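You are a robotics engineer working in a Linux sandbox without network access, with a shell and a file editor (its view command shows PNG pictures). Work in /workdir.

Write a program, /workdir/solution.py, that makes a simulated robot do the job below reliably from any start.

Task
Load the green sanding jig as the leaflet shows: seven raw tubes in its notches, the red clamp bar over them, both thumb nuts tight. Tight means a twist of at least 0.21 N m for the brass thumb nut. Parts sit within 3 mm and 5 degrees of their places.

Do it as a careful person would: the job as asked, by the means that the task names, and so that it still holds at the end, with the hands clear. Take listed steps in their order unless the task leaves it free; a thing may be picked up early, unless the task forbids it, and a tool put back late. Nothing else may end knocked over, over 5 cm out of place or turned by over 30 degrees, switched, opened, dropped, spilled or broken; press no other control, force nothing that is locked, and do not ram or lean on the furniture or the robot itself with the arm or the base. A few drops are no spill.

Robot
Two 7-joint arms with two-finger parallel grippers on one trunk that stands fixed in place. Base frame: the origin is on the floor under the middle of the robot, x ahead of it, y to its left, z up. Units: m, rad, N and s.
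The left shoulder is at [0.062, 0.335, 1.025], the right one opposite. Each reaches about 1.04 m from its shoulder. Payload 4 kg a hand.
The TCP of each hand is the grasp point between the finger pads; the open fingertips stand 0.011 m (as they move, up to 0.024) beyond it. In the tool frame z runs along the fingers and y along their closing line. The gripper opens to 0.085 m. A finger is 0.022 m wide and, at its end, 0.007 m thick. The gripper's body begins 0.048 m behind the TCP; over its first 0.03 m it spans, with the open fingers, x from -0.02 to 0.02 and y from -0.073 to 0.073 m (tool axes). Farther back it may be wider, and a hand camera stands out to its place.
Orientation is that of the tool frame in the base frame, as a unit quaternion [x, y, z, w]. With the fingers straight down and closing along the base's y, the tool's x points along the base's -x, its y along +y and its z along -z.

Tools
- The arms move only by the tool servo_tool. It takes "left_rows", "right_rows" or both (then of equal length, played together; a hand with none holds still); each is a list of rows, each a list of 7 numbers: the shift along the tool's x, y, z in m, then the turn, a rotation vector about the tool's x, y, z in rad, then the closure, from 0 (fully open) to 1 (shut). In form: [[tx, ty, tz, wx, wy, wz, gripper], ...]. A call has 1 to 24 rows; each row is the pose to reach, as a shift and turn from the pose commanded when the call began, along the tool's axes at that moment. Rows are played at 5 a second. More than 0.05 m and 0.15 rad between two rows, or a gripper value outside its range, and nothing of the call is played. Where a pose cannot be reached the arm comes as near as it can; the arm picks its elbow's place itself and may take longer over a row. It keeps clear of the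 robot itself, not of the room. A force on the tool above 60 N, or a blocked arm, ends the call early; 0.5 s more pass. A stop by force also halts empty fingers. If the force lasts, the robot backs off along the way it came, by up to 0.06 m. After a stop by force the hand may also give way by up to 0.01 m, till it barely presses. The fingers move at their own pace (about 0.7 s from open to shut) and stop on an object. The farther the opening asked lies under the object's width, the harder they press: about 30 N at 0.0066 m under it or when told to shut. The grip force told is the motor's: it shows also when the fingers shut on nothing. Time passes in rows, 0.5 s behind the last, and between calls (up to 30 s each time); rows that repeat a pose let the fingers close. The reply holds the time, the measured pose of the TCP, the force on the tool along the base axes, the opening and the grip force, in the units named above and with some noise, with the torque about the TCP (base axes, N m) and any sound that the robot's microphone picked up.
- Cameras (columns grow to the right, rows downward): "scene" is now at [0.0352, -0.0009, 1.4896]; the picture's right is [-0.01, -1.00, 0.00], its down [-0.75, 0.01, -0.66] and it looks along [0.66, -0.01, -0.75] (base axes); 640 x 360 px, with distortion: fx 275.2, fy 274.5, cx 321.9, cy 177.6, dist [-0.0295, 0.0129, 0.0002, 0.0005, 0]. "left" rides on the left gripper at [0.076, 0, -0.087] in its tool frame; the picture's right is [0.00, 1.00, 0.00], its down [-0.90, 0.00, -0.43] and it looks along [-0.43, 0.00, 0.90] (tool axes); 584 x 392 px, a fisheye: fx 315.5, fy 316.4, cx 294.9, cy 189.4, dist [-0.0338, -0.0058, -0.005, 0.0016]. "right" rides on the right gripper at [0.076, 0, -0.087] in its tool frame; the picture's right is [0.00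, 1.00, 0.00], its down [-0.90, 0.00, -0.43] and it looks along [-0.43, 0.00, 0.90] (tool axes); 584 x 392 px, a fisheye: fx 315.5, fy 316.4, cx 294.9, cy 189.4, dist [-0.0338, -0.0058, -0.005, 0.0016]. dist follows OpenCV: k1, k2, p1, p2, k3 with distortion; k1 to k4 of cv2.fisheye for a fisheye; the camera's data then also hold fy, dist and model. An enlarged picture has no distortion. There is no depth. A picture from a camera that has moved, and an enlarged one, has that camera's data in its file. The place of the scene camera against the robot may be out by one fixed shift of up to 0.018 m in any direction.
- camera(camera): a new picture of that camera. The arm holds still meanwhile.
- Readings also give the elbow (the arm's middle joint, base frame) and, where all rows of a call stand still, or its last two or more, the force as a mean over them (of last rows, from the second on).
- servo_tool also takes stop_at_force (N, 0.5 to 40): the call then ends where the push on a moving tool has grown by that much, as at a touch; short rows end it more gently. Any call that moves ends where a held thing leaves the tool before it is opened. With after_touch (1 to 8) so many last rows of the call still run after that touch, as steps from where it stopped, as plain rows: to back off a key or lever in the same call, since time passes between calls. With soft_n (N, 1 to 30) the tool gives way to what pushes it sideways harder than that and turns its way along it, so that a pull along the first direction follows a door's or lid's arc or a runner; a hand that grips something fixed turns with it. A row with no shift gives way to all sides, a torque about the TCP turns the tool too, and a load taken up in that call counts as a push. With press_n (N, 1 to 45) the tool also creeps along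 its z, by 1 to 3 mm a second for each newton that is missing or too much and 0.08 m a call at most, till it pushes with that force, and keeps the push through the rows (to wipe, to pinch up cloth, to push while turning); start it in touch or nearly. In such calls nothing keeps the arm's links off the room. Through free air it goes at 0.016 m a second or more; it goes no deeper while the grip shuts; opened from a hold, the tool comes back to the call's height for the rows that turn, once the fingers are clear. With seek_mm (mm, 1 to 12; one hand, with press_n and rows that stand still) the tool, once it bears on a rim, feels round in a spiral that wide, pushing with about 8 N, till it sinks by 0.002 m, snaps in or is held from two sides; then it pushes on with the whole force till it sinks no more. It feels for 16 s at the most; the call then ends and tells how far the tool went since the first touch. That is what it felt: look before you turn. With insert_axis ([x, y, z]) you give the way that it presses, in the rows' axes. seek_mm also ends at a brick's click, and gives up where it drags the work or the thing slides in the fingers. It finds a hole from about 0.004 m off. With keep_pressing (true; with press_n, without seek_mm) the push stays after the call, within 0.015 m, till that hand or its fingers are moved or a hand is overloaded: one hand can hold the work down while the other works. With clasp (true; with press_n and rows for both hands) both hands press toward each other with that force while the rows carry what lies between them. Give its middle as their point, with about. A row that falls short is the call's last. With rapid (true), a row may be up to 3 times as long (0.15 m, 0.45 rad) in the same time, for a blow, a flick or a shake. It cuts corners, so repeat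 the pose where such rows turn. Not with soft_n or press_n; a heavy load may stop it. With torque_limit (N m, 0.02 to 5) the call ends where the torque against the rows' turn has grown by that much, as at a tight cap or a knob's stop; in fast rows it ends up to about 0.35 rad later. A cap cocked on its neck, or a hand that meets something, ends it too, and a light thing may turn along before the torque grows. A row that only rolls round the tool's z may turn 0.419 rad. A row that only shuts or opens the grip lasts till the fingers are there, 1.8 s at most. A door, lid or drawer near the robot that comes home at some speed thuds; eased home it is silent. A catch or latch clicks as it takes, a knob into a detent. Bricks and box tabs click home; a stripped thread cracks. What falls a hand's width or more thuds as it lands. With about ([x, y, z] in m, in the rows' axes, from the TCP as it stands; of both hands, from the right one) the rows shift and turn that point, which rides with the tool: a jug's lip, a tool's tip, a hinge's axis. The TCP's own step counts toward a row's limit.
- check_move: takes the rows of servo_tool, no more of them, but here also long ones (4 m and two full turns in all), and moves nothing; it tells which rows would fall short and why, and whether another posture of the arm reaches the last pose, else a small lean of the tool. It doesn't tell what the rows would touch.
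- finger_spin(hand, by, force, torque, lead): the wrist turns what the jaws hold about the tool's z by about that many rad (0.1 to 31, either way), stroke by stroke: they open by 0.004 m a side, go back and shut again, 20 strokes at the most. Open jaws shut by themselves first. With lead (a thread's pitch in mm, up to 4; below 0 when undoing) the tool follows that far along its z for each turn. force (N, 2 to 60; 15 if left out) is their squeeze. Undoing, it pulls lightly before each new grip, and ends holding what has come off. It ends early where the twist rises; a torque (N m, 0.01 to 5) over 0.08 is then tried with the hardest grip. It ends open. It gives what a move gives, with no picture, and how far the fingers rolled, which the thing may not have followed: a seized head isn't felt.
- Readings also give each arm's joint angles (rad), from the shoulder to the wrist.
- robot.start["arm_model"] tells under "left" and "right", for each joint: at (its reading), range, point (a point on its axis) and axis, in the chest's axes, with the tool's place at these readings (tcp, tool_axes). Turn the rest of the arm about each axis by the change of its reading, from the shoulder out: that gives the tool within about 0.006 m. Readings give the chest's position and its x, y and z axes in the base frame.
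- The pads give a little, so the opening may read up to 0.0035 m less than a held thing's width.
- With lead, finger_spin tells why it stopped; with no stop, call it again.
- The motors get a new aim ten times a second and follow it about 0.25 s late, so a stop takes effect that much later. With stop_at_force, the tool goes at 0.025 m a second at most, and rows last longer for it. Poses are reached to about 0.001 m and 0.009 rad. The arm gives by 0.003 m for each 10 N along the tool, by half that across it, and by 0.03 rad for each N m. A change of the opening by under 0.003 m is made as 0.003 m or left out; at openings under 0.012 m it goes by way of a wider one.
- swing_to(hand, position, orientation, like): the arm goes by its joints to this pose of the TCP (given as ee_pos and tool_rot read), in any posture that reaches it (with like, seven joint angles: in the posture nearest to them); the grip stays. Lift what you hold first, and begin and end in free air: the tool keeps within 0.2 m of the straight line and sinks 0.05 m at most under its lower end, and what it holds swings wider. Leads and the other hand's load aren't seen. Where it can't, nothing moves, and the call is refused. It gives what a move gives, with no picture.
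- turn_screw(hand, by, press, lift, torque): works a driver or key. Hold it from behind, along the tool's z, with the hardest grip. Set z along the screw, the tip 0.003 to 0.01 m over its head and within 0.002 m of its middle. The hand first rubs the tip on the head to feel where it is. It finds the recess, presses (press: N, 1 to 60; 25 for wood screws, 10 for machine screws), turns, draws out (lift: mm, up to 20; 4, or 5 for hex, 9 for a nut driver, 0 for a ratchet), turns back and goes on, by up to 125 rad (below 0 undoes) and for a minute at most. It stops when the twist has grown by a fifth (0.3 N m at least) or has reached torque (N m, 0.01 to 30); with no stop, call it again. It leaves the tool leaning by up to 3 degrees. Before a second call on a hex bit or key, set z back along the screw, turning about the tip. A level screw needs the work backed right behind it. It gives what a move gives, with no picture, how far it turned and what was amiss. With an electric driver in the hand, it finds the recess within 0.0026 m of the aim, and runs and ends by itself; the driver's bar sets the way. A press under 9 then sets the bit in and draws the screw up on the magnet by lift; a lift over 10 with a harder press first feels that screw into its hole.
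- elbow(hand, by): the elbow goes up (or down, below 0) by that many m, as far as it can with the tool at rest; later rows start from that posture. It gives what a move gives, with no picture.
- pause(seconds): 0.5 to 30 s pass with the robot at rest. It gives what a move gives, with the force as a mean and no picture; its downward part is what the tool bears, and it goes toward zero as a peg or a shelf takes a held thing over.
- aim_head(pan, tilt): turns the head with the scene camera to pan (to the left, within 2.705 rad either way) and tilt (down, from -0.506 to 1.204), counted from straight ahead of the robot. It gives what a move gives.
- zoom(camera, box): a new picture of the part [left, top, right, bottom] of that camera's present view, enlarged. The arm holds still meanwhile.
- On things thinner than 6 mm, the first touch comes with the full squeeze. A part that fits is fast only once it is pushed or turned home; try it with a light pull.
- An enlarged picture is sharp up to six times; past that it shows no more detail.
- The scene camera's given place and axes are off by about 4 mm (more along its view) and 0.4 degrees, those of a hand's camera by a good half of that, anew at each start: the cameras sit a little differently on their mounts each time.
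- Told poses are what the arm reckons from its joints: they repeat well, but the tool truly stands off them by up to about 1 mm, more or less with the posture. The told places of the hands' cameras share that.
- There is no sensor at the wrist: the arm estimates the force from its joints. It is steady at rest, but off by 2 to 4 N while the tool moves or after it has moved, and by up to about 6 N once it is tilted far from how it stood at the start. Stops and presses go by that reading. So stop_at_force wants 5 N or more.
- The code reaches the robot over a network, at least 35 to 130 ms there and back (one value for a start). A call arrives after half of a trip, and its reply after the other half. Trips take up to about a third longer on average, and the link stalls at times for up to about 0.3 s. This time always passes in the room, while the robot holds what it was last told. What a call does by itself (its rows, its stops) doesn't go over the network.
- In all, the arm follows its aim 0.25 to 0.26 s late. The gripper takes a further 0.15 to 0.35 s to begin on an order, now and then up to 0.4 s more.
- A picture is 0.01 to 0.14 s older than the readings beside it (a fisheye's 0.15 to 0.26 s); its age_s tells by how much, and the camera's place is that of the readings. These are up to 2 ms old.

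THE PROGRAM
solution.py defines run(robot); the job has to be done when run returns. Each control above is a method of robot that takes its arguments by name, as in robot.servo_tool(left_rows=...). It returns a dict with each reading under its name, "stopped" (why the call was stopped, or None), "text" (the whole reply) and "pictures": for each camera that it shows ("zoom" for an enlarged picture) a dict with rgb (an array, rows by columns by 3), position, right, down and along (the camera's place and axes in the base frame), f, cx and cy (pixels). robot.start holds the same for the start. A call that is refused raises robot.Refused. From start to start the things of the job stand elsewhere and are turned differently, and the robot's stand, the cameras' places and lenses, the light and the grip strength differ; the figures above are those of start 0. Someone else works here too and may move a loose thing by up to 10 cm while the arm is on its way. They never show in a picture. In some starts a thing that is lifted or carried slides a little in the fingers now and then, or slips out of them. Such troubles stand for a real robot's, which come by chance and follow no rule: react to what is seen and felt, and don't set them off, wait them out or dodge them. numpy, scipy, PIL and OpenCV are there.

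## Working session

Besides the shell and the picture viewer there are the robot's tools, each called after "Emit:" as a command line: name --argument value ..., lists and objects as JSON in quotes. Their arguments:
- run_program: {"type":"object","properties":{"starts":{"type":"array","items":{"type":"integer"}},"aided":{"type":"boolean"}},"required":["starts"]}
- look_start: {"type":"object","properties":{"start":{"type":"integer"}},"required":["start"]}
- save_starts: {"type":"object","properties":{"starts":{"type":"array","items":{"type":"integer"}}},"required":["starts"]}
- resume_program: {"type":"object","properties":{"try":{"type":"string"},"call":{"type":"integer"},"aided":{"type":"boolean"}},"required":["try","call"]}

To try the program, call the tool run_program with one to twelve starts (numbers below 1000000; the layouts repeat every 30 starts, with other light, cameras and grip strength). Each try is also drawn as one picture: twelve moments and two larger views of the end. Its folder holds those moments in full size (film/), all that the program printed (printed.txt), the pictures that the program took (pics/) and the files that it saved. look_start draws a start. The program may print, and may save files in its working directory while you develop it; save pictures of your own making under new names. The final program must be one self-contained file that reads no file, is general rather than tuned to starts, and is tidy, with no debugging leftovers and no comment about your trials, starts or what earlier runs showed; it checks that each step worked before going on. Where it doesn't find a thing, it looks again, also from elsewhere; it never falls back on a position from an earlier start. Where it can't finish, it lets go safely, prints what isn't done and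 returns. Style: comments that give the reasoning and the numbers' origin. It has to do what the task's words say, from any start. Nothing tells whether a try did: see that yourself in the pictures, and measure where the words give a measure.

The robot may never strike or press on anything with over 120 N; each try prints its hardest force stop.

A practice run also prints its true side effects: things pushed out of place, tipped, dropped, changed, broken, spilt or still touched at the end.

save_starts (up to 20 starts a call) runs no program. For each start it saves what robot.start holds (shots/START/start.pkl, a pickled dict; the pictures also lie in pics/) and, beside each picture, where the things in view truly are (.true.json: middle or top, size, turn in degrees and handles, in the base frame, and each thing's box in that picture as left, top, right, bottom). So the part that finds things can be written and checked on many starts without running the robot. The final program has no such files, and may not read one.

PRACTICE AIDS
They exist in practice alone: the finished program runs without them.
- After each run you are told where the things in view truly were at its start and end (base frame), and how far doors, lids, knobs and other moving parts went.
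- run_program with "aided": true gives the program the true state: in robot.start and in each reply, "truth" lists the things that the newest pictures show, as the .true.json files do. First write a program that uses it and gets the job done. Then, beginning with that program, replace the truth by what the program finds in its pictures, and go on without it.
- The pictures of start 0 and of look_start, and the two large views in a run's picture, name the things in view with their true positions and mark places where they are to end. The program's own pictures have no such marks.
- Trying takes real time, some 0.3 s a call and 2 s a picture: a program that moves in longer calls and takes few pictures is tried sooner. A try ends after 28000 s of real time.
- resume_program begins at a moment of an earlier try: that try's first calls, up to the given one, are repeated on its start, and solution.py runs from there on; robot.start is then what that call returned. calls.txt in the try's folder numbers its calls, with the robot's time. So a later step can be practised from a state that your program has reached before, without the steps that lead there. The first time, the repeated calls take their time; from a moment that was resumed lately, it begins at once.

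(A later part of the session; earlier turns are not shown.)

```bash
cd /workdir && cat src/c_arm.py src/d_things.py
```

```text
# --------------------------------------------------------------------------------------- arms
# A hand's pose is [x, y, z, heading, tilt, roll]. With all three angles zero the fingers point
# down and close along y, and the hand's camera is on the far side. Heading turns that about the
# vertical, tilt swings the fingers toward the camera's side and roll swings them to the left.
FINGERS_DOWN = Rotation.from_euler('x', np.pi)
FULL_GAP = 0.085
FINGERTIP = 0.024                # beyond the TCP, with the jaws nearly shut
WRIST_BACK = 0.3095              # wrist centre behind the TCP, from the arm's model
REACH = 0.712                    # shoulder to wrist with the elbow still bent; 0.735 is a straight arm
PARK = (0.39, 0.41, 0.97)        # base frame: off the bench, short of the shelf, out of the head's view
TOUCH = 6                        # N: the force reading is off by up to 4 N on the move


def attitude(poses):
    """The tool's rotation for a pose, or for rows of poses."""
    return Rotation.from_euler('ZXY', np.asarray(poses)[..., [3, 5, 4]] * [1, 1, -1]) * FINGERS_DOWN


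def raised(pose, by):
    return pose + [0, 0, by, 0, 0, 0]


def above(pose, height):
    """The pose drawn back to this height in the plane between the fingers."""
    back = turn_z(pose[3]) @ [0, -np.tan(pose[5]), 1]
    return pose + np.r_[back * (height - pose[2]), 0, 0, 0]


def steps(start, goals, step):
    """Poses along straight legs, spaced well inside servo_tool's 0.05 m and 0.15 rad."""
    path = []
    for goal in goals:
        change = goal - start
        count = int(max(np.linalg.norm(change[:3]) / step, np.abs(change[3:]).sum() / 0.11)) + 1
        path += [start + change * (i + 1) / count for i in range(count)]
        start = goal


class Arm:
    """An arm that moves in the jig's frame as its own camera has measured it, so that the errors
    of seeing and of reaching cancel."""

    def __init__(self, robot, side, jig):
        self.robot, self.side = robot, side
        self.sign = 1 if side == 'left' else -1
        self.eye = Camera(robot, side, robot.start['pictures'][side], jig, self)
        self.model = {key: np.array(value, float) for key, value in robot.start['arm_model'][side].items()}
        self.chest = np.array(robot.start['chest position'])
        self.closure = 0.0
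        self.parked = True
        self.read(robot.start)

    def read(self, reply):
        self.told_position = np.array(reply[self.side + '_ee_pos'])
        self.told_rotation = Rotation.from_quat(reply[self.side + '_tool_rot'])
        self.joints = np.array(reply[self.side + '_joint angles'])
        self.gap = reply[self.side + '_finger_gap']
        self.twist = reply[self.side + '_moment'][2]
        self.aim = self.told_position, self.told_rotation
        return reply

    def to_base(self, poses):
        x, y, yaw = self.eye.jig
        poses = np.array(poses, float)
        poses[..., :3] = poses[..., :3] @ turn_z(yaw).T + [x, y, BENCH_Z]
        poses[..., 3] += yaw
        return poses

    def from_base(self, points):
        x, y, yaw = self.eye.jig
        return (np.asarray(points) - [x, y, BENCH_Z]) @ turn_z(yaw)

    @property
    def shoulder(self):
        return self.from_base(self.chest + self.model['point'][1])

    def bearing(self, point):
        """The heading at which the last joint is in the middle of its range."""
        out = point - self.shoulder
        return np.arctan2(out[1], out[0])

    @property
    def pose(self):
        """The measured pose. Its heading counts whole turns of the last joint, so that a
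        straight leg to any ordinary heading unwinds the wrist instead of jamming it."""
        position = self.from_base(self.told_position)
        heading, roll, tilt = (self.told_rotation * FINGERS_DOWN.inv()).as_euler('ZXY')
        wound = self.bearing(position) + self.joints[6] * np.sign(self.model['axis'][6][2])
        return np.r_[position, wound + wrap(heading - self.eye.jig[2] - wound), -tilt, roll]

    @property
    def park_pose(self):
        return np.r_[self.from_base(np.array(PARK) * [1, self.sign, 1]), 0, 0, 0]

    @property
    def gate(self):
        """Every way between the parking place and the bench leads through here, round the shelf."""
        return np.array([-0.24, 0.18 * self.sign, 0.18, 0, 0.1, 0])

    def viewing(self, target, heading, tilt, height):
        """The pose that shows the target in the middle of the part of the picture that the
        fingers leave free (0.25 rad above its axis), drawn toward the shoulder if too far."""
        pose = np.array([0, 0, 0, heading, tilt, 0.0])
        tool = attitude(pose)
        sight = tool.apply([0, -0.25, 1] @ LENS_AXES)
        pose[:3] = target + sight * height / sight[2] - tool.apply(LENS)
        out = pose[:3] - tool.apply([0, 0, WRIST_BACK]) - self.shoulder
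        pose[:2] -= out[:2] * max(0, 1 - np.sqrt((REACH - 0.015) ** 2 - out[2] ** 2) / np.hypot(*out[:2]))
        return pose

    def forward(self, joints):
        """TCP, tool axes, joint places and joint axes (base frame) at these joint angles."""
        turn, shift, places, axes = np.eye(3), self.chest, [], []
        for angle, point, axis in zip(joints - self.model['at'], self.model['point'], self.model['axis']):
            places.append(turn @ point + shift)
            axes.append(turn @ axis)
            turn = turn @ cv2.Rodrigues(axis * angle)[0]
            shift = places[-1] - turn @ point
        return turn @ self.model['tcp'] + shift, turn @ self.model['tool_axes'].T, np.array(places), np.array(axes)

    def foresee(self, joints, path):
        """Joint angles and joint places along a path. The servo takes the smallest joint
        change for each step, so a least-norm solution foretells where the elbow will go."""
        path = self.to_base(path)
        for goal, axes_wanted in zip(path, attitude(path).as_matrix()):
            for _ in range(2):
                tcp, tool, places, axes = self.forward(joints)
                jacobian = np.vstack([np.cross(axes, tcp - places).T, axes.T])
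                miss = np.r_[goal[:3] - tcp, Rotation.from_matrix(axes_wanted @ tool.T).as_rotvec()]
                joints = joints + jacobian.T @ np.linalg.solve(jacobian @ jacobian.T + 1e-5 * np.eye(6), miss)
            yield joints, self.from_base(places)

    def posture(self, joints, start, goal):
        return list(self.foresee(joints, steps(start, [goal], 0.02)))[-1][0]

    def park_joints(self):
        """The parked posture with the elbow straight above the line from shoulder to wrist."""
        upright = np.array([0, 0.1, 0, 1.9, 0, 1.1, 0])
        return self.posture(upright, np.r_[self.from_base(self.forward(upright)[0]), 0, 0, 0], self.park_pose)

    def gate_joints(self):
        return self.posture(self.park_joints, self.park_pose, self.gate)

    def overreach(self, poses):
        """How much farther than the arm is long the wrist would be from the shoulder."""
        wrist = np.asarray(poses)[..., :3] - attitude(poses).apply([0, 0, WRIST_BACK])
        return np.linalg.norm(wrist - self.shoulder, axis=-1) - REACH

    def can_follow(self, goals):
        """Whether, from the gate on, the joints stay in range and the forearm off the shelf."""
        low, high = self.model['range'].T
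        for joints, places in self.foresee(self.gate_joints, steps(self.gate, goals, 0.03)):
            forearm = Boxes(np.linspace(places[3], places[5], 9), np.tile(np.eye(3), (9, 1, 1)), np.full((9, 3), 0.055))
            # Near 0 the sixth joint lines up its neighbours, and the wrist would flip over.
            if (joints < low + 0.1).any() or (joints > high - 0.1).any() or joints[5] < 0.3 or forearm.clearance(SHELF) < 0:
                return False
        return True

    def play(self, rows, **options):
        """Play rows as they are; returns why the call was stopped, or None."""
        self.parked = False
        return self.read(self.robot.servo_tool(**{self.side + '_rows': np.asarray(rows).tolist()}, **options))['stopped']

    def move(self, *goals, gap=None, step=0.04, **options):
        """Go through the goals, a step in each row; returns why the arm stopped early, or None."""
        if gap is not None:
            self.closure = 1 - gap / FULL_GAP
        path = self.to_base(steps(self.pose, goals, step))
        path = np.vstack([path, path[-1], path[-1]])           # two more rows let the arm settle
        for part in np.array_split(path, len(path) // 20 + 1):
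            origin, back = self.aim[0], self.aim[1].inv()
            rows = np.c_[back.apply(part[:, :3] - origin), (back * attitude(part)).as_rotvec(),
                         np.full(len(part), self.closure)]
            stopped = self.play(rows, **options)
            short = part[-1, :3] - self.told_position
            askew = (attitude(part[-1]) * self.told_rotation.inv()).as_rotvec()
            # Poses are reached to 1 mm and 0.009 rad; several times that is a failure.
            if stopped or np.linalg.norm(short) > 0.006 or np.linalg.norm(askew) > 0.03:
                return stopped or 'the arm fell short'
            # Rows count from the commanded pose, which is not told. The reading scatters
            # round it by up to 1 mm and the goal drifts from it, so the two are blended.
            self.aim = self.told_position + 0.7 * short, Rotation.from_rotvec(0.7 * askew) * self.told_rotation
        return None

    def go(self, *goals, **options):
        """Move, and take it as a setback if the arm does not get there."""
        stopped = self.move(*goals, **options)
        if stopped:
            raise Setback(stopped.split(';')[0])

    def set_gap(self, gap):
        self.closure, aim = 1 - gap / FULL_GAP, self.aim
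        if not self.play([[0, 0, 0, 0, 0, 0, self.closure]]):
            self.aim = aim

    def park(self):
        """Go to the parking place, and into the posture that all plans start from."""
        self.move(self.park_pose)
        if np.linalg.norm(self.forward(self.joints)[2] - self.forward(self.park_joints)[2], axis=1).max() > 0.04:
            goal = self.to_base(self.park_pose)
            self.read(self.robot.swing_to(hand=self.side, position=goal[:3].tolist(),
                                          orientation=attitude(goal).as_quat().tolist(), like=self.park_joints.tolist()))
        self.parked = True

    def withdraw(self):
        """Set down whatever the hand holds, right where it is, rise clear of it and park."""
        if self.parked:
            return
        if self.closure == 1:
            if self.gap > 0.005:
                self.move(raised(self.pose, FINGERTIP - self.pose[2]), step=0.004, stop_at_force=TOUCH)
            self.set_gap(self.gap + 0.006)     # no wider, since there may be things beside it
        if self.pose[2] < 0.11:                # from there up, the fingertips clear a nut on its stud
            self.move(above(self.pose, 0.115), step=0.015)
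        if self.move(self.gate) and self.move(self.gate):
            raise Trouble('the %s arm cannot get clear of the bench' % self.side)
        self.park()


# ------------------------------------------------------------------------------------- things
class Kind:
    """A sort of loose thing: its colour, half its size, and corners that span its outline."""

    def __init__(self, name, stuff, size, turns, corners=None):
        self.name, self.stuff, self.half = name, stuff, np.array(size) / 2
        self.turns = turns       # degrees of heading, either way, at which to look for it
        self.corners = block(*np.outer(self.half, (-1, 1))) if corners is None else corners


# A tube's underside mirrors the ground, so its outline ends 4 mm under its axis. A nut shows
# only its knurled disc, the upper 8 mm. The cradle is a board with a slotted rail at each end.
TUBE = Kind('tube', 'brown', (0.300, 0.0127, 0.0127), 90,
            np.vstack([np.maximum(ring(0.0064, 16)[:, ::-1] + [x, 0, 0], [x, -1, -0.004]) for x in (-0.1497, 0.1497)]))
BAR = Kind('bar', 'red', (0.254, 0.024, 0.012), 90)
NUT = Kind('nut', 'brass', (0.0285, 0.0285, 0.016), 0, np.vstack([ring(0.0147, 24) + [0, 0, z] for z in (0.001, 0.008)]))
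CRADLE = Kind('cradle', 'wood', (0.208, 0.218, 0.022), 45,
              np.vstack([block((-0.104, 0.104), (-y, y), z) for y, z in ((0.109, (-0.011, -0.003)), (0.095, (0.011,)))]))
LEVEL = [0.01, 0.01, 1e-4, 0.03, 1e-4]         # spread of a fit that keeps height and pitch


class Thing:
    """A thing at a pose: x, y, z of its middle, heading and pitch of its length."""

    def __init__(self, kind, pose):
        self.kind, self.pose = kind, np.array(pose, float)
        self.centre, (self.heading, self.pitch) = self.pose[:3], self.pose[3:]
        self.axes = turn_z(self.heading) @ turn_y(-self.pitch)

    def world(self, points):
        return points @ self.axes.T + self.centre

    def project(self, view, points):
        return view.project(self.world(points))

    @property
    def ends(self):
        return self.world(np.array([[-1, 0, 0], [1, 0, 0]]) * self.kind.half)

    def turned(self, heading):
        """The same thing with its heading, or the opposite one, renamed."""
        return Thing(self.kind, [*self.centre, heading, self.pitch * np.sign(np.cos(heading - self.heading))])

    def at(self, x, y, z):
        return Thing(self.kind, [x, y, z, self.heading, self.pitch])

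    def slid(self, eye, z):
        """The thing moved along its line of sight to this height."""
        sight = self.centre - eye
        return self.at(*(eye + sight * (z - eye[2]) / sight[2]))

    def distance(self, other):
        """How far its ends lie from those of another thing; infinite for another kind."""
        if other.kind is not self.kind:
            return np.inf
        if self.kind is NUT:
            return np.linalg.norm(self.centre - other.centre)
        return min(np.linalg.norm(self.ends[::way] - other.ends, axis=1).max() for way in (1, -1))

    def filling(self, views, lengths):
        """At these distances along it: above 0 where the views show its colour, below 0 where
        they show something else. Three tracks are taken, as a hole or a stud may break one."""
        half = self.kind.half
        tracks = self.world(block(lengths, half[1] * np.array([-0.7, 0, 0.7]), [half[2] / 2]))
        return sum(np.nan_to_num(view.sample(self.kind.stuff, tracks) - 0.5) for view in views).reshape(-1, 3).max(1)

    def centred(self, views):
        """The thing slid along its length, by up to 30 mm, to where its colour fills it best."""
        if self.kind is NUT:
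            return self
        half = int(1000 * self.kind.half[0])
        scores = np.convolve(self.filling(views, np.arange(-half - 30, half + 31) / 1000), np.ones(2 * half + 1), 'valid')
        shift = np.flatnonzero(scores > scores.max() - 0.5).mean() - 30
        return self.at(*self.world(np.array([shift / 1000, 0, 0])))

    def shows_an_end(self, view):
        """Whether its colour ends within about 15 mm of where one of its ends should be."""
        steps = np.linspace(0.008, 0.022, 8)
        return any(self.filling([view], way * (self.kind.half[0] - steps)).mean() > 0
                   > self.filling([view], way * (self.kind.half[0] + steps)).mean() for way in (1, -1))

    def refined(self, views, spread, reaches):
        """The thing at the pose that fits the views best. spread bounds the change along it,
        across it, upward, in heading and in pitch. The result also holds the views, the points
        of its axis that they show, and its support: the share of its outline on an edge."""
        def changed(by):
            return Thing(self.kind, self.pose + np.r_[turn_z(self.heading) @ by[:3], by[3:] * (self.kind is not NUT)])

        outlines = [Outline(view, self.kind.stuff, self.kind.corners, self, 0.008) for view in views]
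        thing = changed(fit(outlines, changed, np.zeros(5), spread, reaches))
        thing.views = views
        thing.seen = thing.world(np.vstack([outline.points[outline.seen] for outline in outlines]) * [1, 0, 0])
        thing.support = min(outline.hits(thing) / (outline.seen.sum() + 3) for outline in outlines)
        return thing


# Measured on the jig: the tops of the studs, notches 28 mm apart, the bar resting on the tubes,
# and a nut where it meets the thread.
STUDS = [np.array([-0.110, y, 0.063]) for y in (0.113, -0.113)]
PLACES = {TUBE: [Thing(TUBE, [0, 0.028 * k, 0.028, 0, 0]) for k in range(3, -4, -1)],
          BAR: [Thing(BAR, [-0.110, 0, 0.0403, np.pi / 2, 0])],
          NUT: [Thing(NUT, [x, y, 0.062, 0, 0]) for x, y, _ in STUDS]}
CELL = 0.002                     # a plan view's raster, about two of the head's enlarged pixels


def plan_view(views, stuff, z):
    """The stuff as seen from straight above, taking all of it to lie at this height."""
    points = grid((-0.40, 0.34), (-0.50, 0.42), z, CELL)
    layers = np.array([view.sample(stuff, points) for view in views])
    image = np.nansum(layers, 0) / np.maximum(np.isfinite(layers).sum(0), 1)
    x, y = points[..., 0], points[..., 1]
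    image[(x > 0.2) & (np.abs(y) < 0.235)] = 0             # the leaflet's drawings
    image[(x < -0.25) | (y > 0.345) | (y < -0.44)] = 0     # beside the bench: its red legs, the shelf
    return points, np.float32(image)


def spot(views, kind, z, least):
    """Places where a rectangle of the kind's size is filled with its colour, to at least this
    share, and its surroundings are not; best first."""
    points, image = plan_view(views, kind.stuff, z)
    size = np.int32(kind.half[1::-1] / CELL) * 2 + 1
    wider = size + 2 * max(3, size.min() // 4)
    side = int(np.hypot(*image.shape))
    hits = []
    for heading in np.radians(np.arange(-kind.turns, kind.turns + 1, 1.5)):    # a tube's ends move by 2 cells
        c, s = np.cos(heading), np.sin(heading)
        to_image = np.array([[c, s, 0], [-s, c, 0]])
        to_image[:, 2] = np.array(image.shape[::-1]) / 2 - to_image[:, :2] @ [side / 2, side / 2]
        turned = cv2.warpAffine(image, to_image, (side, side), flags=cv2.INTER_LINEAR | cv2.WARP_INVERSE_MAP)
        inside = cv2.blur(turned, size)
        around = (cv2.blur(turned, wider) * wider.prod() - inside * size.prod()) / (wider.prod() - size.prod())
        score = inside - around
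        for row, column in np.argwhere((score > least / 2) & (score == cv2.dilate(score, np.ones((5, 5))))):
            place = points[0, 0] + np.r_[(to_image @ [column, row, 1])[::-1], 0] * CELL
            hits.append((score[row, column], Thing(kind, [*place, heading, 0])))
    things, core = [], block(np.linspace(-1, 1, 31), ACROSS[2:7], (0,)) * kind.half
    for _, thing in sorted(hits, key=lambda hit: -hit[0]):
        cells = (thing.world(core) - points[0, 0]) / CELL
        if cv2.remap(image, *np.float32(cells.T[1::-1]), cv2.INTER_LINEAR).mean() > least:
            things.append(thing)
            # What one thing explains does not count again.
            image[(np.abs((points - thing.centre) @ thing.axes) < kind.half + 0.004).all(-1)] = 0
    return things


def resting_height(thing, others):
    """The height of a thing's middle if it lies in the cradle, on the jig or on the bench."""
    half = thing.kind.half[2]
    for other in others:
        if other.kind is CRADLE and (np.abs((thing.centre - other.centre) @ other.axes)[:2] < 0.098).all():
            return half + (0.0157 if thing.kind is TUBE else 0.008)        # its slots, its board
    if (np.abs(thing.centre[:2]) < PLATE.max(0)[:2]).all():
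        on_combs = thing.kind is not NUT and np.abs(thing.ends[:, 1]).max() < 0.1
        return half + (0.0217 if on_combs else 0.010)                      # the notches, the plate
    return half


def find_things(views, places, least=0.5):
    """Everything that the views show on the bench. One eye tells no height, so a thing that
    lines up with one of the places is taken to be as high as that, and any other to be at rest."""
    eye = views[0].eye
    things = [cradle.refined(views, LEVEL, (0.02, 0.01, 0.005, 0.003)) for cradle in spot(views, CRADLE, 0.011, 0.45)[:1]]
    for kind in PLACES:
        for thing in spot(views, kind, 0.02 if kind is TUBE else 0.012, least)[:len(PLACES[kind])]:
            # The bar's place lies 30 mm above the plan view, where it looks 11 mm too long.
            heights = [place.centre[2] for place in places
                       if thing.slid(eye, place.centre[2]).distance(place) < (0.02 if kind is BAR else 0.012)]
            thing = thing.slid(eye, heights[0] if heights else resting_height(thing, things))
            things.append(thing.refined(views, LEVEL, (0.008, 0.004)).centred(views).refined(views, LEVEL, (0.004, 0.002)))
    return things


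def located(thing, views, others):
    """A thing's pose from a hand's pair of close views, or None if they do not show it there."""
    for rise in (0, 0.015, 0.03, 0.045):       # it may lie on top of something
        rough = thing.slid(thing.views[0].eye, thing.centre[2] + rise)
        rough = rough.refined(thing.views + views, [0.01, 0.01, 0.01, 0.03, 0.04], (0.012, 0.008, 0.005)).centred(views)
        close = rough.refined(views, [0.005, 0.005, 0.005, 0.02, 0.02], (0.005, 0.003, 0.002))
        if close.support > 0.35:               # a shiny tube gives 0.5 or more, bare ground next to none
            # A shiny flank takes on the colour of what it lies on, which puts the stereo height
            # out by up to 3 mm. So the height of that ground counts where the two agree.
            z = resting_height(close, others)
            if abs(close.seen[:, 2].mean() - z) < 0.004 and abs(close.pitch) < 0.03:
                return Thing(thing.kind, [*close.centre[:2], z, close.heading, 0]).refined(views, LEVEL, (0.004, 0.002))
            return close
    return None
```

```bash
cd /workdir && cat src/e_room.py src/f_plan.py
```

```text
# ---------------------------------------------------------------------------------- obstacles
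class Boxes:
    """A set of boxes, or one such set for each of many poses."""

    def __init__(self, centres, axes, halves):
        self.centres, self.axes, self.halves = centres, axes, halves

    def __add__(self, other):
        return Boxes(*(np.concatenate(pair) for pair in zip(vars(self).values(), vars(other).values())))

    def placed(self, axes, centre):
        return Boxes(self.centres @ np.swapaxes(axes, -1, -2) + centre[..., None, :],
                     axes[..., None, :, :] @ self.axes, self.halves)

    def widened(self, by):
        return Boxes(self.centres, self.axes, self.halves + [by, by, 0])

    def clearance(self, fixed):
        """The least gap to a fixed set, measured along the boxes' own axes (never too large)."""
        offset = (fixed.centres - self.centres[..., None, :])[..., None, :]
        axes, halves = self.axes[..., None, :, :], self.halves[:, None, None, :]
        share = np.abs(np.swapaxes(axes, -1, -2) @ fixed.axes)
        mine = np.abs(offset @ axes) - halves - fixed.halves[:, None] @ np.swapaxes(share, -1, -2)
        theirs = np.abs(offset @ fixed.axes) - fixed.halves[:, None] - halves @ share
        return np.maximum(mine, theirs).max(-1).min()


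def boxes(*ranges):
    """Upright boxes, each given by its x, y and z range."""
    ranges = np.array(ranges, float)
    return Boxes(ranges.mean(2), np.tile(np.eye(3), (len(ranges), 1, 1)), np.ptp(ranges, axis=2) / 2)


# What stands fixed round the jig, as measured from it. The jig: plate, combs, end stops, studs
# and bolts. The leaflet leans back by 25 degrees. The shelf: front upright, upper boards, side.
JIG = boxes(((-0.158, 0.158), (-0.128, 0.128), (0, 0.010)),
            *[((x - 0.012, x + 0.012), (-0.099, 0.099), (0, 0.031)) for x in (-0.110, 0.110)],
            *[((x - 0.004, x + 0.004), (-0.1, 0.1), (0, 0.031)) for x in (-0.155, 0.155)],
            *[((x - 0.004, x + 0.004), (y - 0.004, y + 0.004), (0, z)) for x, y, z in STUDS],
            *[tuple(zip(bolt.min(0), bolt.max(0))) for bolt in BOLTS])
BENCH = boxes(((-0.2, 0.29), (-0.403, 0.347), (-0.7, 0)))
LEAFLET = boxes(((0, 0.1), (-0.21, 0.21), (0, 0.32))).placed(turn_y(np.radians(25)), np.array([0.162, 0, 0]))
SHELF = boxes(((-0.148, -0.085), (0.355, 1.3), (-0.7, 1.3)), ((-0.148, 0.4), (0.355, 1.3), (0.28, 1.3)),
              ((-0.148, 0.4), (0.395, 1.3), (-0.7, 1.3)))
# A round thing gets a box a little under its diameter, since the corners overstate it.
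SHAPES = {TUBE: boxes(((-0.15, 0.15), (-0.0055, 0.0055), (-0.0055, 0.0055))),
          BAR: boxes(((-0.127, 0.127), (-0.012, 0.012), (-0.006, 0.006))),
          NUT: boxes(((-0.0135, 0.0135), (-0.0135, 0.0135), (-0.008, 0.008))),
          CRADLE: boxes(((-0.104, 0.104), (-0.109, 0.109), (-0.011, -0.003)),
                        *[((x - 0.008, x + 0.008), (-0.109, 0.109), (-0.011, 0.011)) for x in (-0.096, 0.096)])}


def shape(thing):
    return SHAPES[thing.kind].placed(thing.axes, thing.centre)


def room_with(things):
    return sum(map(shape, things), JIG + BENCH + LEAFLET + SHELF)


@functools.lru_cache
def hand_shape(narrow, wide):
    """The space that a hand takes (tool frame) while its jaws move between two openings:
    fingertips, fingers, knuckles, body, camera and wrist."""
    # A finger swings on a link of 57 mm, so its tip draws back as it opens.
    tip = FINGERTIP - 0.05715 + np.sqrt(0.05715 ** 2 - (narrow / 2 - 0.0059) ** 2)
    fingers = [((-0.011, 0.011), sorted([side * narrow / 2, side * (wide / 2 + thick)]), (tip - back, tip - front))
               for side in (-1, 1) for thick, front, back in ((0.007, 0, 0.006), (0.013, 0.006, 0.037))]
    return boxes(*fingers, ((-0.018, 0.018), (-wide / 2 - 0.034, wide / 2 + 0.034), (-0.048, tip - 0.037)),
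                 ((-0.02, 0.02), (-0.073, 0.073), (-0.085, -0.048)),
                 ((-0.056, 0.097), (-0.046, 0.046), (-0.19, -0.08)),
                 ((-0.045, 0.045), (-0.045, 0.045), (-0.355, -0.19)))


def is_clear(body, start, goals, room, margin):
    """Whether a body that rides with the tool keeps this far from the room along straight legs."""
    def clearance(poses):
        return body.placed(attitude(poses).as_matrix(), poses[:, :3]).clearance(room)

    return clearance(start[None]) > margin and clearance(steps(start, goals, 0.015)) > margin


def can_travel(arm, poses, room):
    """Whether the empty hand can go from the gate through these poses."""
    return is_clear(hand_shape(FULL_GAP, FULL_GAP), arm.gate, poses, room, 0.005) and arm.can_follow(poses)


# ----------------------------------------------------------------------------------- planning
# Costs rank the ways to move a thing: a deep, upright grip at its middle, with room to spare, is
# free, and 1 is about as bad as a grip 50 mm off the middle.
CARRY = 0.070                    # top of a nut on its stud; things are carried just over that
TURNING_X = -0.05                # over the jig at this x, a long thing turns clear of leaflet and shelf
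TILTS = (0.0, 0.15, 0.3, 0.45, 0.6, -0.45)     # tilting gains reach, and keeps the hand off the leaflet
ROLLS = (0.0, 0.12, -0.12, 0.25, -0.25, 0.4, -0.4)
# How far beyond the TCP the thing's middle lies, and the cost: at the very tips it slips easily.
DEPTHS = ((0.0175, 0), (0.0195, 0.2), (0.0215, 0.6), (0.0232, 1.5))
# How much wider than the thing the jaws come down, the room wanted beside them, and the cost.
OPENINGS = ((0.018, 0.004, 0), (0.011, 0.002, 0.1), (0.0065, 0.0015, 0.25), (0.0055, 0, 1.5))
RELAY_COST = 3.0                 # of laying a thing aside and taking it a second time
DRAG_COST = 6.0                  # of drawing a thing free first
WORST_COST = 20.0
DRAGS = ((0, 0.025, 0), (0, -0.025, 0), (-0.05, 0, 0), (0.05, 0, 0), (-0.09, 0, 0))    # along and across a thing
RELEASE = {TUBE: 0.017, BAR: 0.032, NUT: 0.040}            # a finger has 15 mm between two seated tubes


class Grip:
    """How a thing is held: how far along it, at what tilt, and how far beyond the TCP."""

    def __init__(self, kind, along, tilt, beyond):
        self.kind, self.along, self.tilt, self.beyond = kind, along, tilt, beyond
        self.width = 2 * kind.half[1]

    def hand(self, thing, roll):
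        """The hand's pose that holds the thing so."""
        tilt = self.tilt + thing.pitch
        fingers = turn_z(thing.heading) @ [np.sin(tilt), np.cos(tilt) * np.sin(roll), -np.cos(tilt) * np.cos(roll)]
        return np.r_[thing.world(np.array([self.along, 0, 0])) - self.beyond * fingers, thing.heading, tilt, roll]

    def load(self):
        """The held thing's shape in the tool frame."""
        hand = self.hand(Thing(self.kind, np.zeros(5)), 0)
        back = attitude(hand).inv()
        return SHAPES[self.kind].placed(back.as_matrix(), back.apply(-hand[:3]))


@functools.lru_cache
def stances(arm, thing, rolls):
    """The ways for a hand to stand over a thing, as (cost, (thing with the hand's heading, roll))."""
    natural = arm.bearing(thing.centre)
    headings = np.arange(8) * np.pi / 8 if thing.kind is NUT else [thing.heading]
    turns = [wrap(heading + flip - natural) for heading in headings for flip in (0, np.pi)]
    return [(0.3 * turn ** 2 + 5 * abs(roll), (thing.turned(natural + turn), roll))
            for turn in turns for roll in rolls if abs(turn) < 2.5]        # the last joint ends at 3 rad


class Transfer:
    """A way for one arm to take a thing, carry it over a target and put it there."""

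    def __init__(self, arm, grip, opening, source, goal, cost):
        self.arm, self.grip, self.opening, self.cost = arm, grip, opening, cost
        (self.lying, take_roll), (self.target, self.roll) = source, goal
        self.take, self.put = grip.hand(self.lying, take_roll), grip.hand(self.target, self.roll)
        # Held off its middle, a thing may sag by 10 degrees.
        self.height = max(CARRY + 2 * grip.kind.half[2], self.lying.centre[2] + 0.01) + 0.25 * abs(grip.along)
        self.approach = above(self.take, self.take[2] + self.height + 0.01 - self.lying.centre[2])
        self.route = None

    def find_route(self, room):
        """Take the straight way if it is free, else turn the thing at the turning place."""
        arm, grip = self.arm, self.grip
        lifted = raised(self.take, self.height - self.lying.centre[2])
        over = raised(self.put, self.height - self.target.centre[2])
        drawn_in, arrived, turned = (grip.hand(thing.at(TURNING_X, y, self.height), self.roll) for thing, y in
                                     ((self.lying, self.lying.centre[1]), (self.lying, 0), (self.target, 0)))
        if is_clear(hand_shape(0.05, 0.05), arm.gate, [self.approach], SHELF + LEAFLET, 0.008):
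            for route in ([lifted, over], [lifted, arrived, turned, over], [lifted, drawn_in, arrived, turned, over]):
                if (arm.overreach(route).max() < 0
                        and is_clear(hand_shape(grip.width, grip.width) + grip.load, lifted, route[1:], room, 0.005)
                        and arm.can_follow([self.approach, self.take, *route, self.put, over, arm.gate])):
                    self.route = route
                    return True
        return False


def spare_places(kind, others):
    """Free places to lay a thing aside: for a tube the cradle's slots, 31 mm apart, and for the
    rest the bench left of the jig. There is to be room for a finger round them."""
    if kind is TUBE:
        places = [Thing(TUBE, [*cradle.world(np.array([x, 0.031 * k, 0.011])), cradle.heading, 0])
                  for cradle in others if cradle.kind is CRADLE for x in (0, -0.04) for k in range(3, -4, -1)]
        others = [other for other in others if other.kind is not CRADLE]
    else:
        places = [Thing(kind, [x, y, kind.half[2], 0, 0]) for x in (-0.03, -0.1, 0.04) for y in (0.17, 0.21, 0.25)]
    return [place for place in places if all(shape(place).widened(0.014).clearance(shape(other)) > 0 for other in others)]


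def plan_transfer(arms, thing, places, others, failures, bound=WORST_COST):
    """The best way to take the thing to one of the places (earlier ones preferred) or, failing
    that, to lay it aside where it is easier to take. failures are hand poses whose grips came to
    nothing. None if every way costs more than the bound."""
    kind, room = thing.kind, room_with(others)
    targets = [(rank, place) for rank, place in enumerate(places) if place.kind is kind]
    targets += [(RELAY_COST + 0.2 * rank, place) for rank, place in enumerate(spare_places(kind, others))
                if place.distance(thing) > 0.02]
    lift = SHAPES[kind].placed(thing.axes, thing.centre + np.outer(np.arange(0.012, CARRY, 0.006), UP))
    if any(lift.clearance(shape(other)) < -0.001 for other in others if other.kind is not CRADLE):
        return None              # something lies on top of it

    def fits(arm, grip, stance, opening, margin):
        pose = grip.hand(*stance)
        top = above(pose, CARRY + 0.035)
        return (arm.overreach([pose, top]).max() < 0
                and is_clear(hand_shape(grip.width, opening), pose, [top], room.widened(margin), 0.0008))

    @functools.lru_cache(None)
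    def goals(arm, grip):
        """The three best ways to put it down. Only a round tube may be rolled there."""
        options = [(rank + cost, goal) for rank, target in targets
                   for cost, goal in stances(arm, target, ROLLS if kind is TUBE else (0,))]
        options.sort(key=lambda option: option[0])
        return list(itertools.islice((option for option in options if fits(arm, grip, option[1], RELEASE[kind], 0)), 3))

    def distrust(pose):
        """A grip that failed gives way to others, and a thing that was missed to other things."""
        return sum(2 * (np.abs(pose - failure) < [0.008] * 3 + [0.1] * 3).all()
                   + 0.5 * (np.abs((failure[:3] - thing.centre) @ thing.axes)[:2] < kind.half[:2] + 0.005).all()
                   for failure in failures)

    # Best first: a way to take it is checked only when its turn comes, then paired with ways to put it.
    queue, tie = [], itertools.count()
    offsets = [0] if kind is NUT else np.linspace(-0.8, 0.8, 13) * kind.half[0]
    for along, tilt, (beyond, shallow), arm in itertools.product(offsets, TILTS, DEPTHS, arms):
        grip = Grip(kind, along, tilt, beyond)
        cost = (250 * along ** 2 + 10 * abs(along) + max(1.5 * tilt, -3 * tilt) + shallow
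                + 3 * np.hypot(*(thing.centre - arm.shoulder)[:2]))
        queue += [(cost + awkward + narrow, next(tie), arm, grip, source, spare, margin, None)
                  for awkward, source in stances(arm, thing, ROLLS if kind is TUBE else ROLLS[:3])
                  for spare, margin, narrow in OPENINGS]
    heapq.heapify(queue)
    paired = set()
    while queue and queue[0][0] < bound:
        cost, _, arm, grip, source, spare, margin, goal = heapq.heappop(queue)
        if goal is not None:
            transfer = Transfer(arm, grip, grip.width + spare, source, goal, cost)
            if transfer.find_route(room):
                return transfer
        elif (grip, source) not in paired and fits(arm, grip, source, grip.width + spare, margin):
            paired.add((grip, source))
            cost += distrust(grip.hand(*source))
            for extra, goal in goals(arm, grip):
                heapq.heappush(queue, (cost + extra, next(tie), arm, grip, source, spare, margin, goal))
    return None


def plan_drag(arm, thing, places, others, bound):
    """For a thing that leaves the fingers little room: hand poses that bring the shut fingertips
    down on its back and draw it to where taking it costs less than the bound. Else None."""
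    kind, room = thing.kind, room_with(others)
    for shift in np.array(DRAGS) @ turn_z(wrap(thing.heading, np.pi)).T:
        moved = thing.at(*(thing.centre + shift))
        swept = SHAPES[kind].placed(thing.axes, np.linspace(thing.centre, moved.centre, 9)[1:] + 0.002 * UP)
        on_bench = (np.abs(moved.centre - BENCH.centres[0]) < BENCH.halves[0] - 0.03)[:2].all()
        if not (on_bench and swept.clearance(room) > -0.002 and plan_transfer([arm], moved, places, others, [], bound)):
            continue
        ways = sorted(stances(arm, thing, (0,)), key=lambda way: way[0])
        for tilt, along, (_, stance) in itertools.product(TILTS, (0, -0.4, 0.4), ways):
            start = Grip(kind, along * kind.half[0], tilt, FINGERTIP + kind.half[2] + 0.011 * abs(tilt)).hand(*stance)
            end = start + np.r_[shift, 0, 0, 0]
            poses = [above(start, 0.115), start, end, above(end, 0.115)]
            if is_clear(hand_shape(0, 0), arm.gate, poses, room, 0) and arm.can_follow(poses):
                return poses[:3]
    return None


def plan_looks(arm, lying, along, room):
    """Two poses, 0.12 m apart and 0.2 m up, from which the hand sees in stereo the half that it
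    is to grip, end included, and the points that the pictures should take in. None if there is
    no room for them."""
    half = lying.kind.half[0] * (-1 if along < -0.03 else 1)
    if lying.kind is NUT:
        lying, half = lying.turned(arm.bearing(lying.centre)), 0
    frame = lying.world(block(half / 2 + (abs(half) / 2 + 0.03) * ACROSS, (-0.03, 0.03), (0,)))
    for turn, shift, tilt in itertools.product((0, 0.6, -0.6, 1.2, -1.2), (0, -0.06, 0.06, -0.11, 0.11), (0.4, 0.2, 0.6)):
        poses = [arm.viewing(lying.world(np.array([0.6 * half, shift + side, 0])), lying.heading + turn, tilt, 0.2)
                 for side in (0.06, -0.06)]
        if can_travel(arm, poses + [arm.gate], room):
            return poses, frame
    return None
```

```bash
cd /workdir && cat src/z_debug.py && cat tmp/faults2.py && for d in runs/029_*; do echo == $d; grep -n -i -E "drag|cost|Looking" $d/log.txt | head -30; done
```

```text
# ===== dev only =====
import pickle, time
np.set_printoptions(suppress=True, linewidth=200, precision=1)
DBG = dict(truth=None, clock=0, log=[], jig=None, n=0)
KN = {'raw tube': TUBE, 'red clamp bar': BAR, 'brass thumb nut': NUT, 'long wooden cradle': CRADLE}
LOG = open('log.txt', 'w')
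_print = print
def print(*a):
    _print(*a, file=LOG, flush=True)
    if not str(a[0]).startswith((' ', '[', 'jig', 'end')): _print(*a)
def watch(o):
    """Report things that move while not held, and slides in the hand."""
    if DBG['jig'] is None or 'left_ee_pos' not in o: return
    T = truths(); old = DBG.get('last')
    hands = {s: (np.array(o[s + '_ee_pos']) - DBG['jig'], Rotation.from_quat(o[s + '_tool_rot']), o[s + '_grasp_force'] > 10 and o[s + '_finger_gap'] > 0.005) for s in ('left', 'right')}
    held = None
    for s, (p, R, grip) in hands.items():
        if grip and T:
            t = min([t for t in T if t.kind is not CRADLE], key=lambda t: np.linalg.norm(np.maximum(np.abs((p + R.apply([0, 0, 0.02]) - t.centre) @ t.axes) - t.kind.half, 0)))
            held = t; rel = np.r_[R.inv().apply(t.centre - p) * 1000, 0]
            was = DBG.get('rel')
            if was is not None and (np.abs(rel - was) > [1.9, 1.9, 1.9, 1.9]).any():
                print('      [%d] SLIDE %s %s -> %s z %.0f' % (DBG['n'], t.kind.name, was, rel, p[2] * 1000))
            DBG['rel'] = rel
    if held is None: DBG['rel'] = None
    if old and held is None and not old[2]:
        for t in T:
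            c = [u for u in old[0] if u.kind is t.kind]
            if c and len(c) == len([u for u in T if u.kind is t.kind]) and min(t.distance(u) for u in c) > 0.003:
                u = max(c, key=lambda u: min(u.distance(v) for v in T if v.kind is t.kind))
                near = lambda H: min(np.linalg.norm(h[0] - u.centre) for h in H.values()) * 1000
                print('      [%d] MOVED %s -> %s hand %.0f -> %.0f' % (DBG['n'], show(u), show(t), near(old[1]), near(hands)))
    DBG['last'] = T, hands, held
class Spy:
    def __init__(s, r): s.r = r; s.start = r.start; s.Refused = r.Refused
    def __getattr__(s, n):
        f = getattr(s.r, n)
        def g(**k):
            o = f(**k); DBG['n'] += 1
            if o.get('truth') is not None: DBG['truth'] = o['truth']
            DBG['clock'] = o.get('clock', DBG['clock'])
            watch(o)
            if n == 'finger_spin': print('      [%d] spin' % DBG['n'], o['fingers rolled'], o['stopped'])
            if o.get('stopped') and n != 'finger_spin': print('      [%d] stopped: %s' % (DBG['n'], o['stopped'][:75]))
            snd = [l for l in o['text'].split('\n') if 'sound' in l or 'heard' in l]
            if snd: print('      [%d]' % DBG['n'], snd)
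            return o
        return g
def true_jig(job):
    j = job.head.jig
    return np.array([0.685 + 0.05 * round((j[0] - 0.685) / 0.05), 0.028 + 0.05 * round((j[1] - 0.028) / 0.05), 0.74])
def truths():
    out = []
    for t in DBG['truth'] or []:
        if t['name'] in KN:
            c = np.array(t['centre']) - DBG['jig']
            if c[1] < 0.4: out.append(Thing(KN[t['name']], [*c, np.radians(t['yaw']), 0])); out[-1].tilt = t['tilt']
    return out
def err(a):
    c = [t for t in truths() if t.kind is a.kind]
    if not c: return 'no truth'
    b = min(c, key=lambda t: np.linalg.norm(t.centre - a.centre))
    return '%s h%.0f t%s' % ((a.centre - b.centre) * 1000, 0 if a.kind is NUT else wrap(a.heading - b.heading, np.pi) * 1000, b.tilt)
def show(t): return '%s%s' % (t.kind.name, t.pose * [1000, 1000, 1000, 57.3, 57.3])
def hook(owner, name):
    def deco(f):
        old = owner[name] if isinstance(owner, dict) else getattr(owner, name)
        new = lambda *a, **k: f(old, *a, **k)
        if isinstance(owner, dict): owner[name] = new
        else: setattr(owner, name, new)
    return deco
@hook(View, '__init__')
def _(old, self, camera, told, rgb, f, centre):
    old(self, camera, told, rgb, f, centre)
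    DBG['log'].append(dict(n=DBG['n'], cam=camera.name, told=told, rgb=cv2.imencode('.png', np.array(rgb))[1], f=f, centre=centre, truth=DBG['truth'], setting=camera.setting.copy(), grey=camera.grey))
@hook(Job, 'find_jig')
def _(old, job):
    old(job); DBG['jig'] = true_jig(job)
    print('jig', DBG['jig'] * 1000, *[(c.jig - np.r_[DBG['jig'][:2], 0]) * 1000 for c in [job.head] + [a.eye for a in job.arms]], 't %.0f' % DBG['clock'], *DBG['cal'])
@hook(Job, 'survey')
def _(old, job):
    things = old(job); T = truths()
    moved = [show(t) for t in T if DBG.get('T') and min([t.distance(o) for o in DBG['T'] if o.kind is t.kind] + [9]) > 0.003]
    DBG['T'] = T
    print('[%d] t %.0f survey %s seated %s moved %s' % (DBG['n'], DBG['clock'], ''.join(t.kind.name[0] for t in things),
          np.array([1000 * t.distance(job.seat_of(t)) for t in things if job.seat_of(t)]), moved))
    for t in things:
        if t.kind is NUT and job.seat_of(t): print('   nutx', (t.slid(t.views[0].eye, 0.062 if not job.spun[job.seat_of(t)] else NUT_SEAT).centre - job.seat_of(t).centre)[:2] * 1000, job.spun[job.seat_of(t)] > 0)
    return things
@hook(globals(), 'located')
def _(old, thing, views, *a):
    r = old(thing, views, *a)
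    print('   located', show(thing), 'err', err(thing), '->', r and (err(r), 'sup %.2f' % r.support, 'p%.0f' % (r.pitch * 1000)))
    return r
@hook(globals(), 'calibrate')
def _(old, camera, views):
    r = old(camera, views); DBG.setdefault('cal', []).append(round(r, 2)); return r
@hook(Thing, 'shows_an_end')
def _(old, t, view):
    r = old(t, view); steps = np.linspace(0.008, 0.022, 8)
    print('   end' if r else '   NOEND', t.kind.name, ' '.join('%.2f' % t.filling([view], way * (t.kind.half[0] + s * steps)).mean() for way in (1, -1) for s in (-1, 1)))
    return r
@hook(Job, 'pick')
def _(old, job, t):
    g = t.grip
    print('   [%d] %s along %.0f tilt %.2f beyond %.1f open %.0f h %.0f roll %.1f -> %s roll %.1f via %d' % (DBG['n'], t.arm.side, g.along * 1000, g.tilt, g.beyond * 1000, t.opening * 1000, t.take[3] * 57.3, t.take[5], show(t.target), t.roll, len(t.route) - 2))
    old(job, t)
    c = t.target.at(*(t.target.centre + t.route[-1][:3] - t.put[:3]))
    print('   [%d] carried gap %.1f expected-true %s' % (DBG['n'], t.arm.gap * 1000, err(c)))
@hook(Job, 'put')
def _(old, job, t):
    old(job, t); print('   put expected-true', err(t.target))
@hook(Job, 'stroke')
def _(old, job, arm, place):
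    r = old(job, arm, place)
    print('   [%d] stroke %s %.2f ' % (DBG['n'], arm.side, r), ' '.join('%s z%.0f y%.0f' % (t.kind.name, t.centre[2] * 1000, np.degrees(t.heading)) for t in sorted(truths(), key=lambda t: -t.centre[1]) if t.kind in (NUT, BAR)))
    return r
@hook(globals(), 'run')
def _(old, robot):
    t0 = time.time()
    try: old(Spy(robot))
    except Exception:
        import traceback; tb = traceback.format_exc(); _print(tb, file=LOG); _print('CRASH', tb.split('\n')[-2])
    finally:
        print('end t %.0f real %.0f' % (DBG['clock'], time.time() - t0), [show(t) for t in truths()] if DBG['jig'] is not None else '')
        pickle.dump(dict(log=DBG['log'], jig=DBG['jig']), open('views.pkl', 'wb'))
import random
RND = random.Random()
COUNT = {TUBE: 0, BAR: 0, NUT: 0}
@hook(Job, 'find_jig')
def _(old, job):
    old(job); RND.seed(int(job.head.jig[1] * 1e7))
@hook(Job, 'pick')
def _(old, job, t):
    k = t.grip.kind; n = COUNT[k]; COUNT[k] += 1
    if k is TUBE and t.arm.side == 'right' and t.target.centre[2] > 0.025 and abs(t.target.centre[1] + 0.084) < 0.001 and COUNT.get('done', 0) < 2:
        COUNT['done'] = COUNT.get('done', 0) + 1
        t.target = Thing(k, [RND.uniform(-0.02, 0), -0.140, 0.024, 0, 0]); t.roll = 0; t.put = t.grip.hand(t.target, 0)
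        t.route = [t.route[0], raised(t.put, t.height - t.target.centre[2])]
        print('      FAULT retarget', show(t.target))
    old(job, t)
@hook(Job, 'drag')
def _(old, job, arm, *poses):
    print('      drag', poses[1][:3] * 1000, (poses[2] - poses[1])[:2] * 1000, poses[1][3:]); old(job, arm, *poses)
    print('      dragged to', (arm.pose - poses[2])[:3] * 1000, 'gap', arm.gap)
== runs/029_start122
54:      drag [ -18.4 -141.4   36.7] [-50.   -0.2] [ 0. -0.  0.]
57:      dragged to [ 3.1  0.5 -0.1] gap 0.0
60:      drag [-130.1 -138.8   38. ] [-90.    0.3] [-0.   0.2  0. ]
64:      dragged to [ 1.4  0.6 -4.1] gap 0.0
75:      drag [  53.4 -141.    36.7] [-90.   -0.1] [ 0. -0.  0.]
79:      dragged to [1.8 0.2 0. ] gap 0.0
82:      drag [-153.3 -138.2   36.7] [-50.    0.4] [-0.  0.  0.]
85:      dragged to [ 2.4  0.3 -0.4] gap 0.0
== runs/029_start150
54:      drag [ -14.9 -142.2   36.7] [-50.    0.4] [-0.  0.  0.]
57:      dragged to [ 3.4  0.5 -1.2] gap 0.0
73:      drag [ -19.1 -140.7   36.7] [-50.   0.] [-0. -0.  0.]
76:      dragged to [ 3.3  0.5 -1.2] gap 0.0
80:      drag [  -5.1 -139.    36.7] [-50.    0.5] [-0. -0.  0.]
83:      dragged to [ 3.   0.1 -1.2] gap 0.0
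== runs/029_start173
13:      drag [ 84.2 -65.8  48.5] [-25.    0.3] [1.6 0.3 0. ]
16:      dragged to [ -0.3   4.2 -12.5] gap 0.0
21:      drag [ 80.5 -66.2  48.5] [-25.    0.6] [1.5 0.3 0. ]
24:      dragged to [  1.2   3.9 -12.7] gap 0.0
76:      drag [ -16.9 -141.2   36.7] [-50.   -0.3] [ 0. -0.  0.]
79:      dragged to [ 2.3  0.8 -0.7] gap 0.0
83:      drag [  -4.  -139.5   36.7] [-50.   0.] [-0.  0.  0.]
86:      dragged to [ 3.1  0.2 -0.7] gap 0.0
97:      drag [  -1.5 -141.2   36.7] [-50.  -0.] [ 0. -0.  0.]
100:      dragged to [ 1.9  0.2 -0.9] gap 0.0
103:      drag [  -4.5 -139.3   38.1] [-50.    0.2] [-0.   0.5  0. ]
106:      dragged to [ 8.4 -2.2  0.1] gap 0.0
119:Looking again: the bar may have shifted
== runs/029_start233
13:      drag [ 84.4 -71.5  48.1] [-25.    0.4] [1.6 0.4 0. ]
16:      dragged to [  0.1   6.4 -11.4] gap 0.0
70:      drag [ -18.5 -140.5   36.7] [-50.    0.1] [-0.  0.  0.]
73:      dragged to [ 2.2  0.8 -0.3] gap 0.0
77:      drag [  -6.8 -138.2   36.7] [-50.  -0.] [ 0. -0.  0.]
80:      dragged to [ 2.5  0.6 -0.1] gap 0.0
90:      drag [ -16.6 -140.4   36.7] [-50.    0.2] [-0.  0.  0.]
93:      dragged to [ 3.2  1.2 -0.3] gap 0.0
96:      drag [  -3.1 -139.7   36.7] [-50.    0.2] [-0.  0.  0.]
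99:      dragged to [ 4.1  0.3 -0. ] gap 0.0
```

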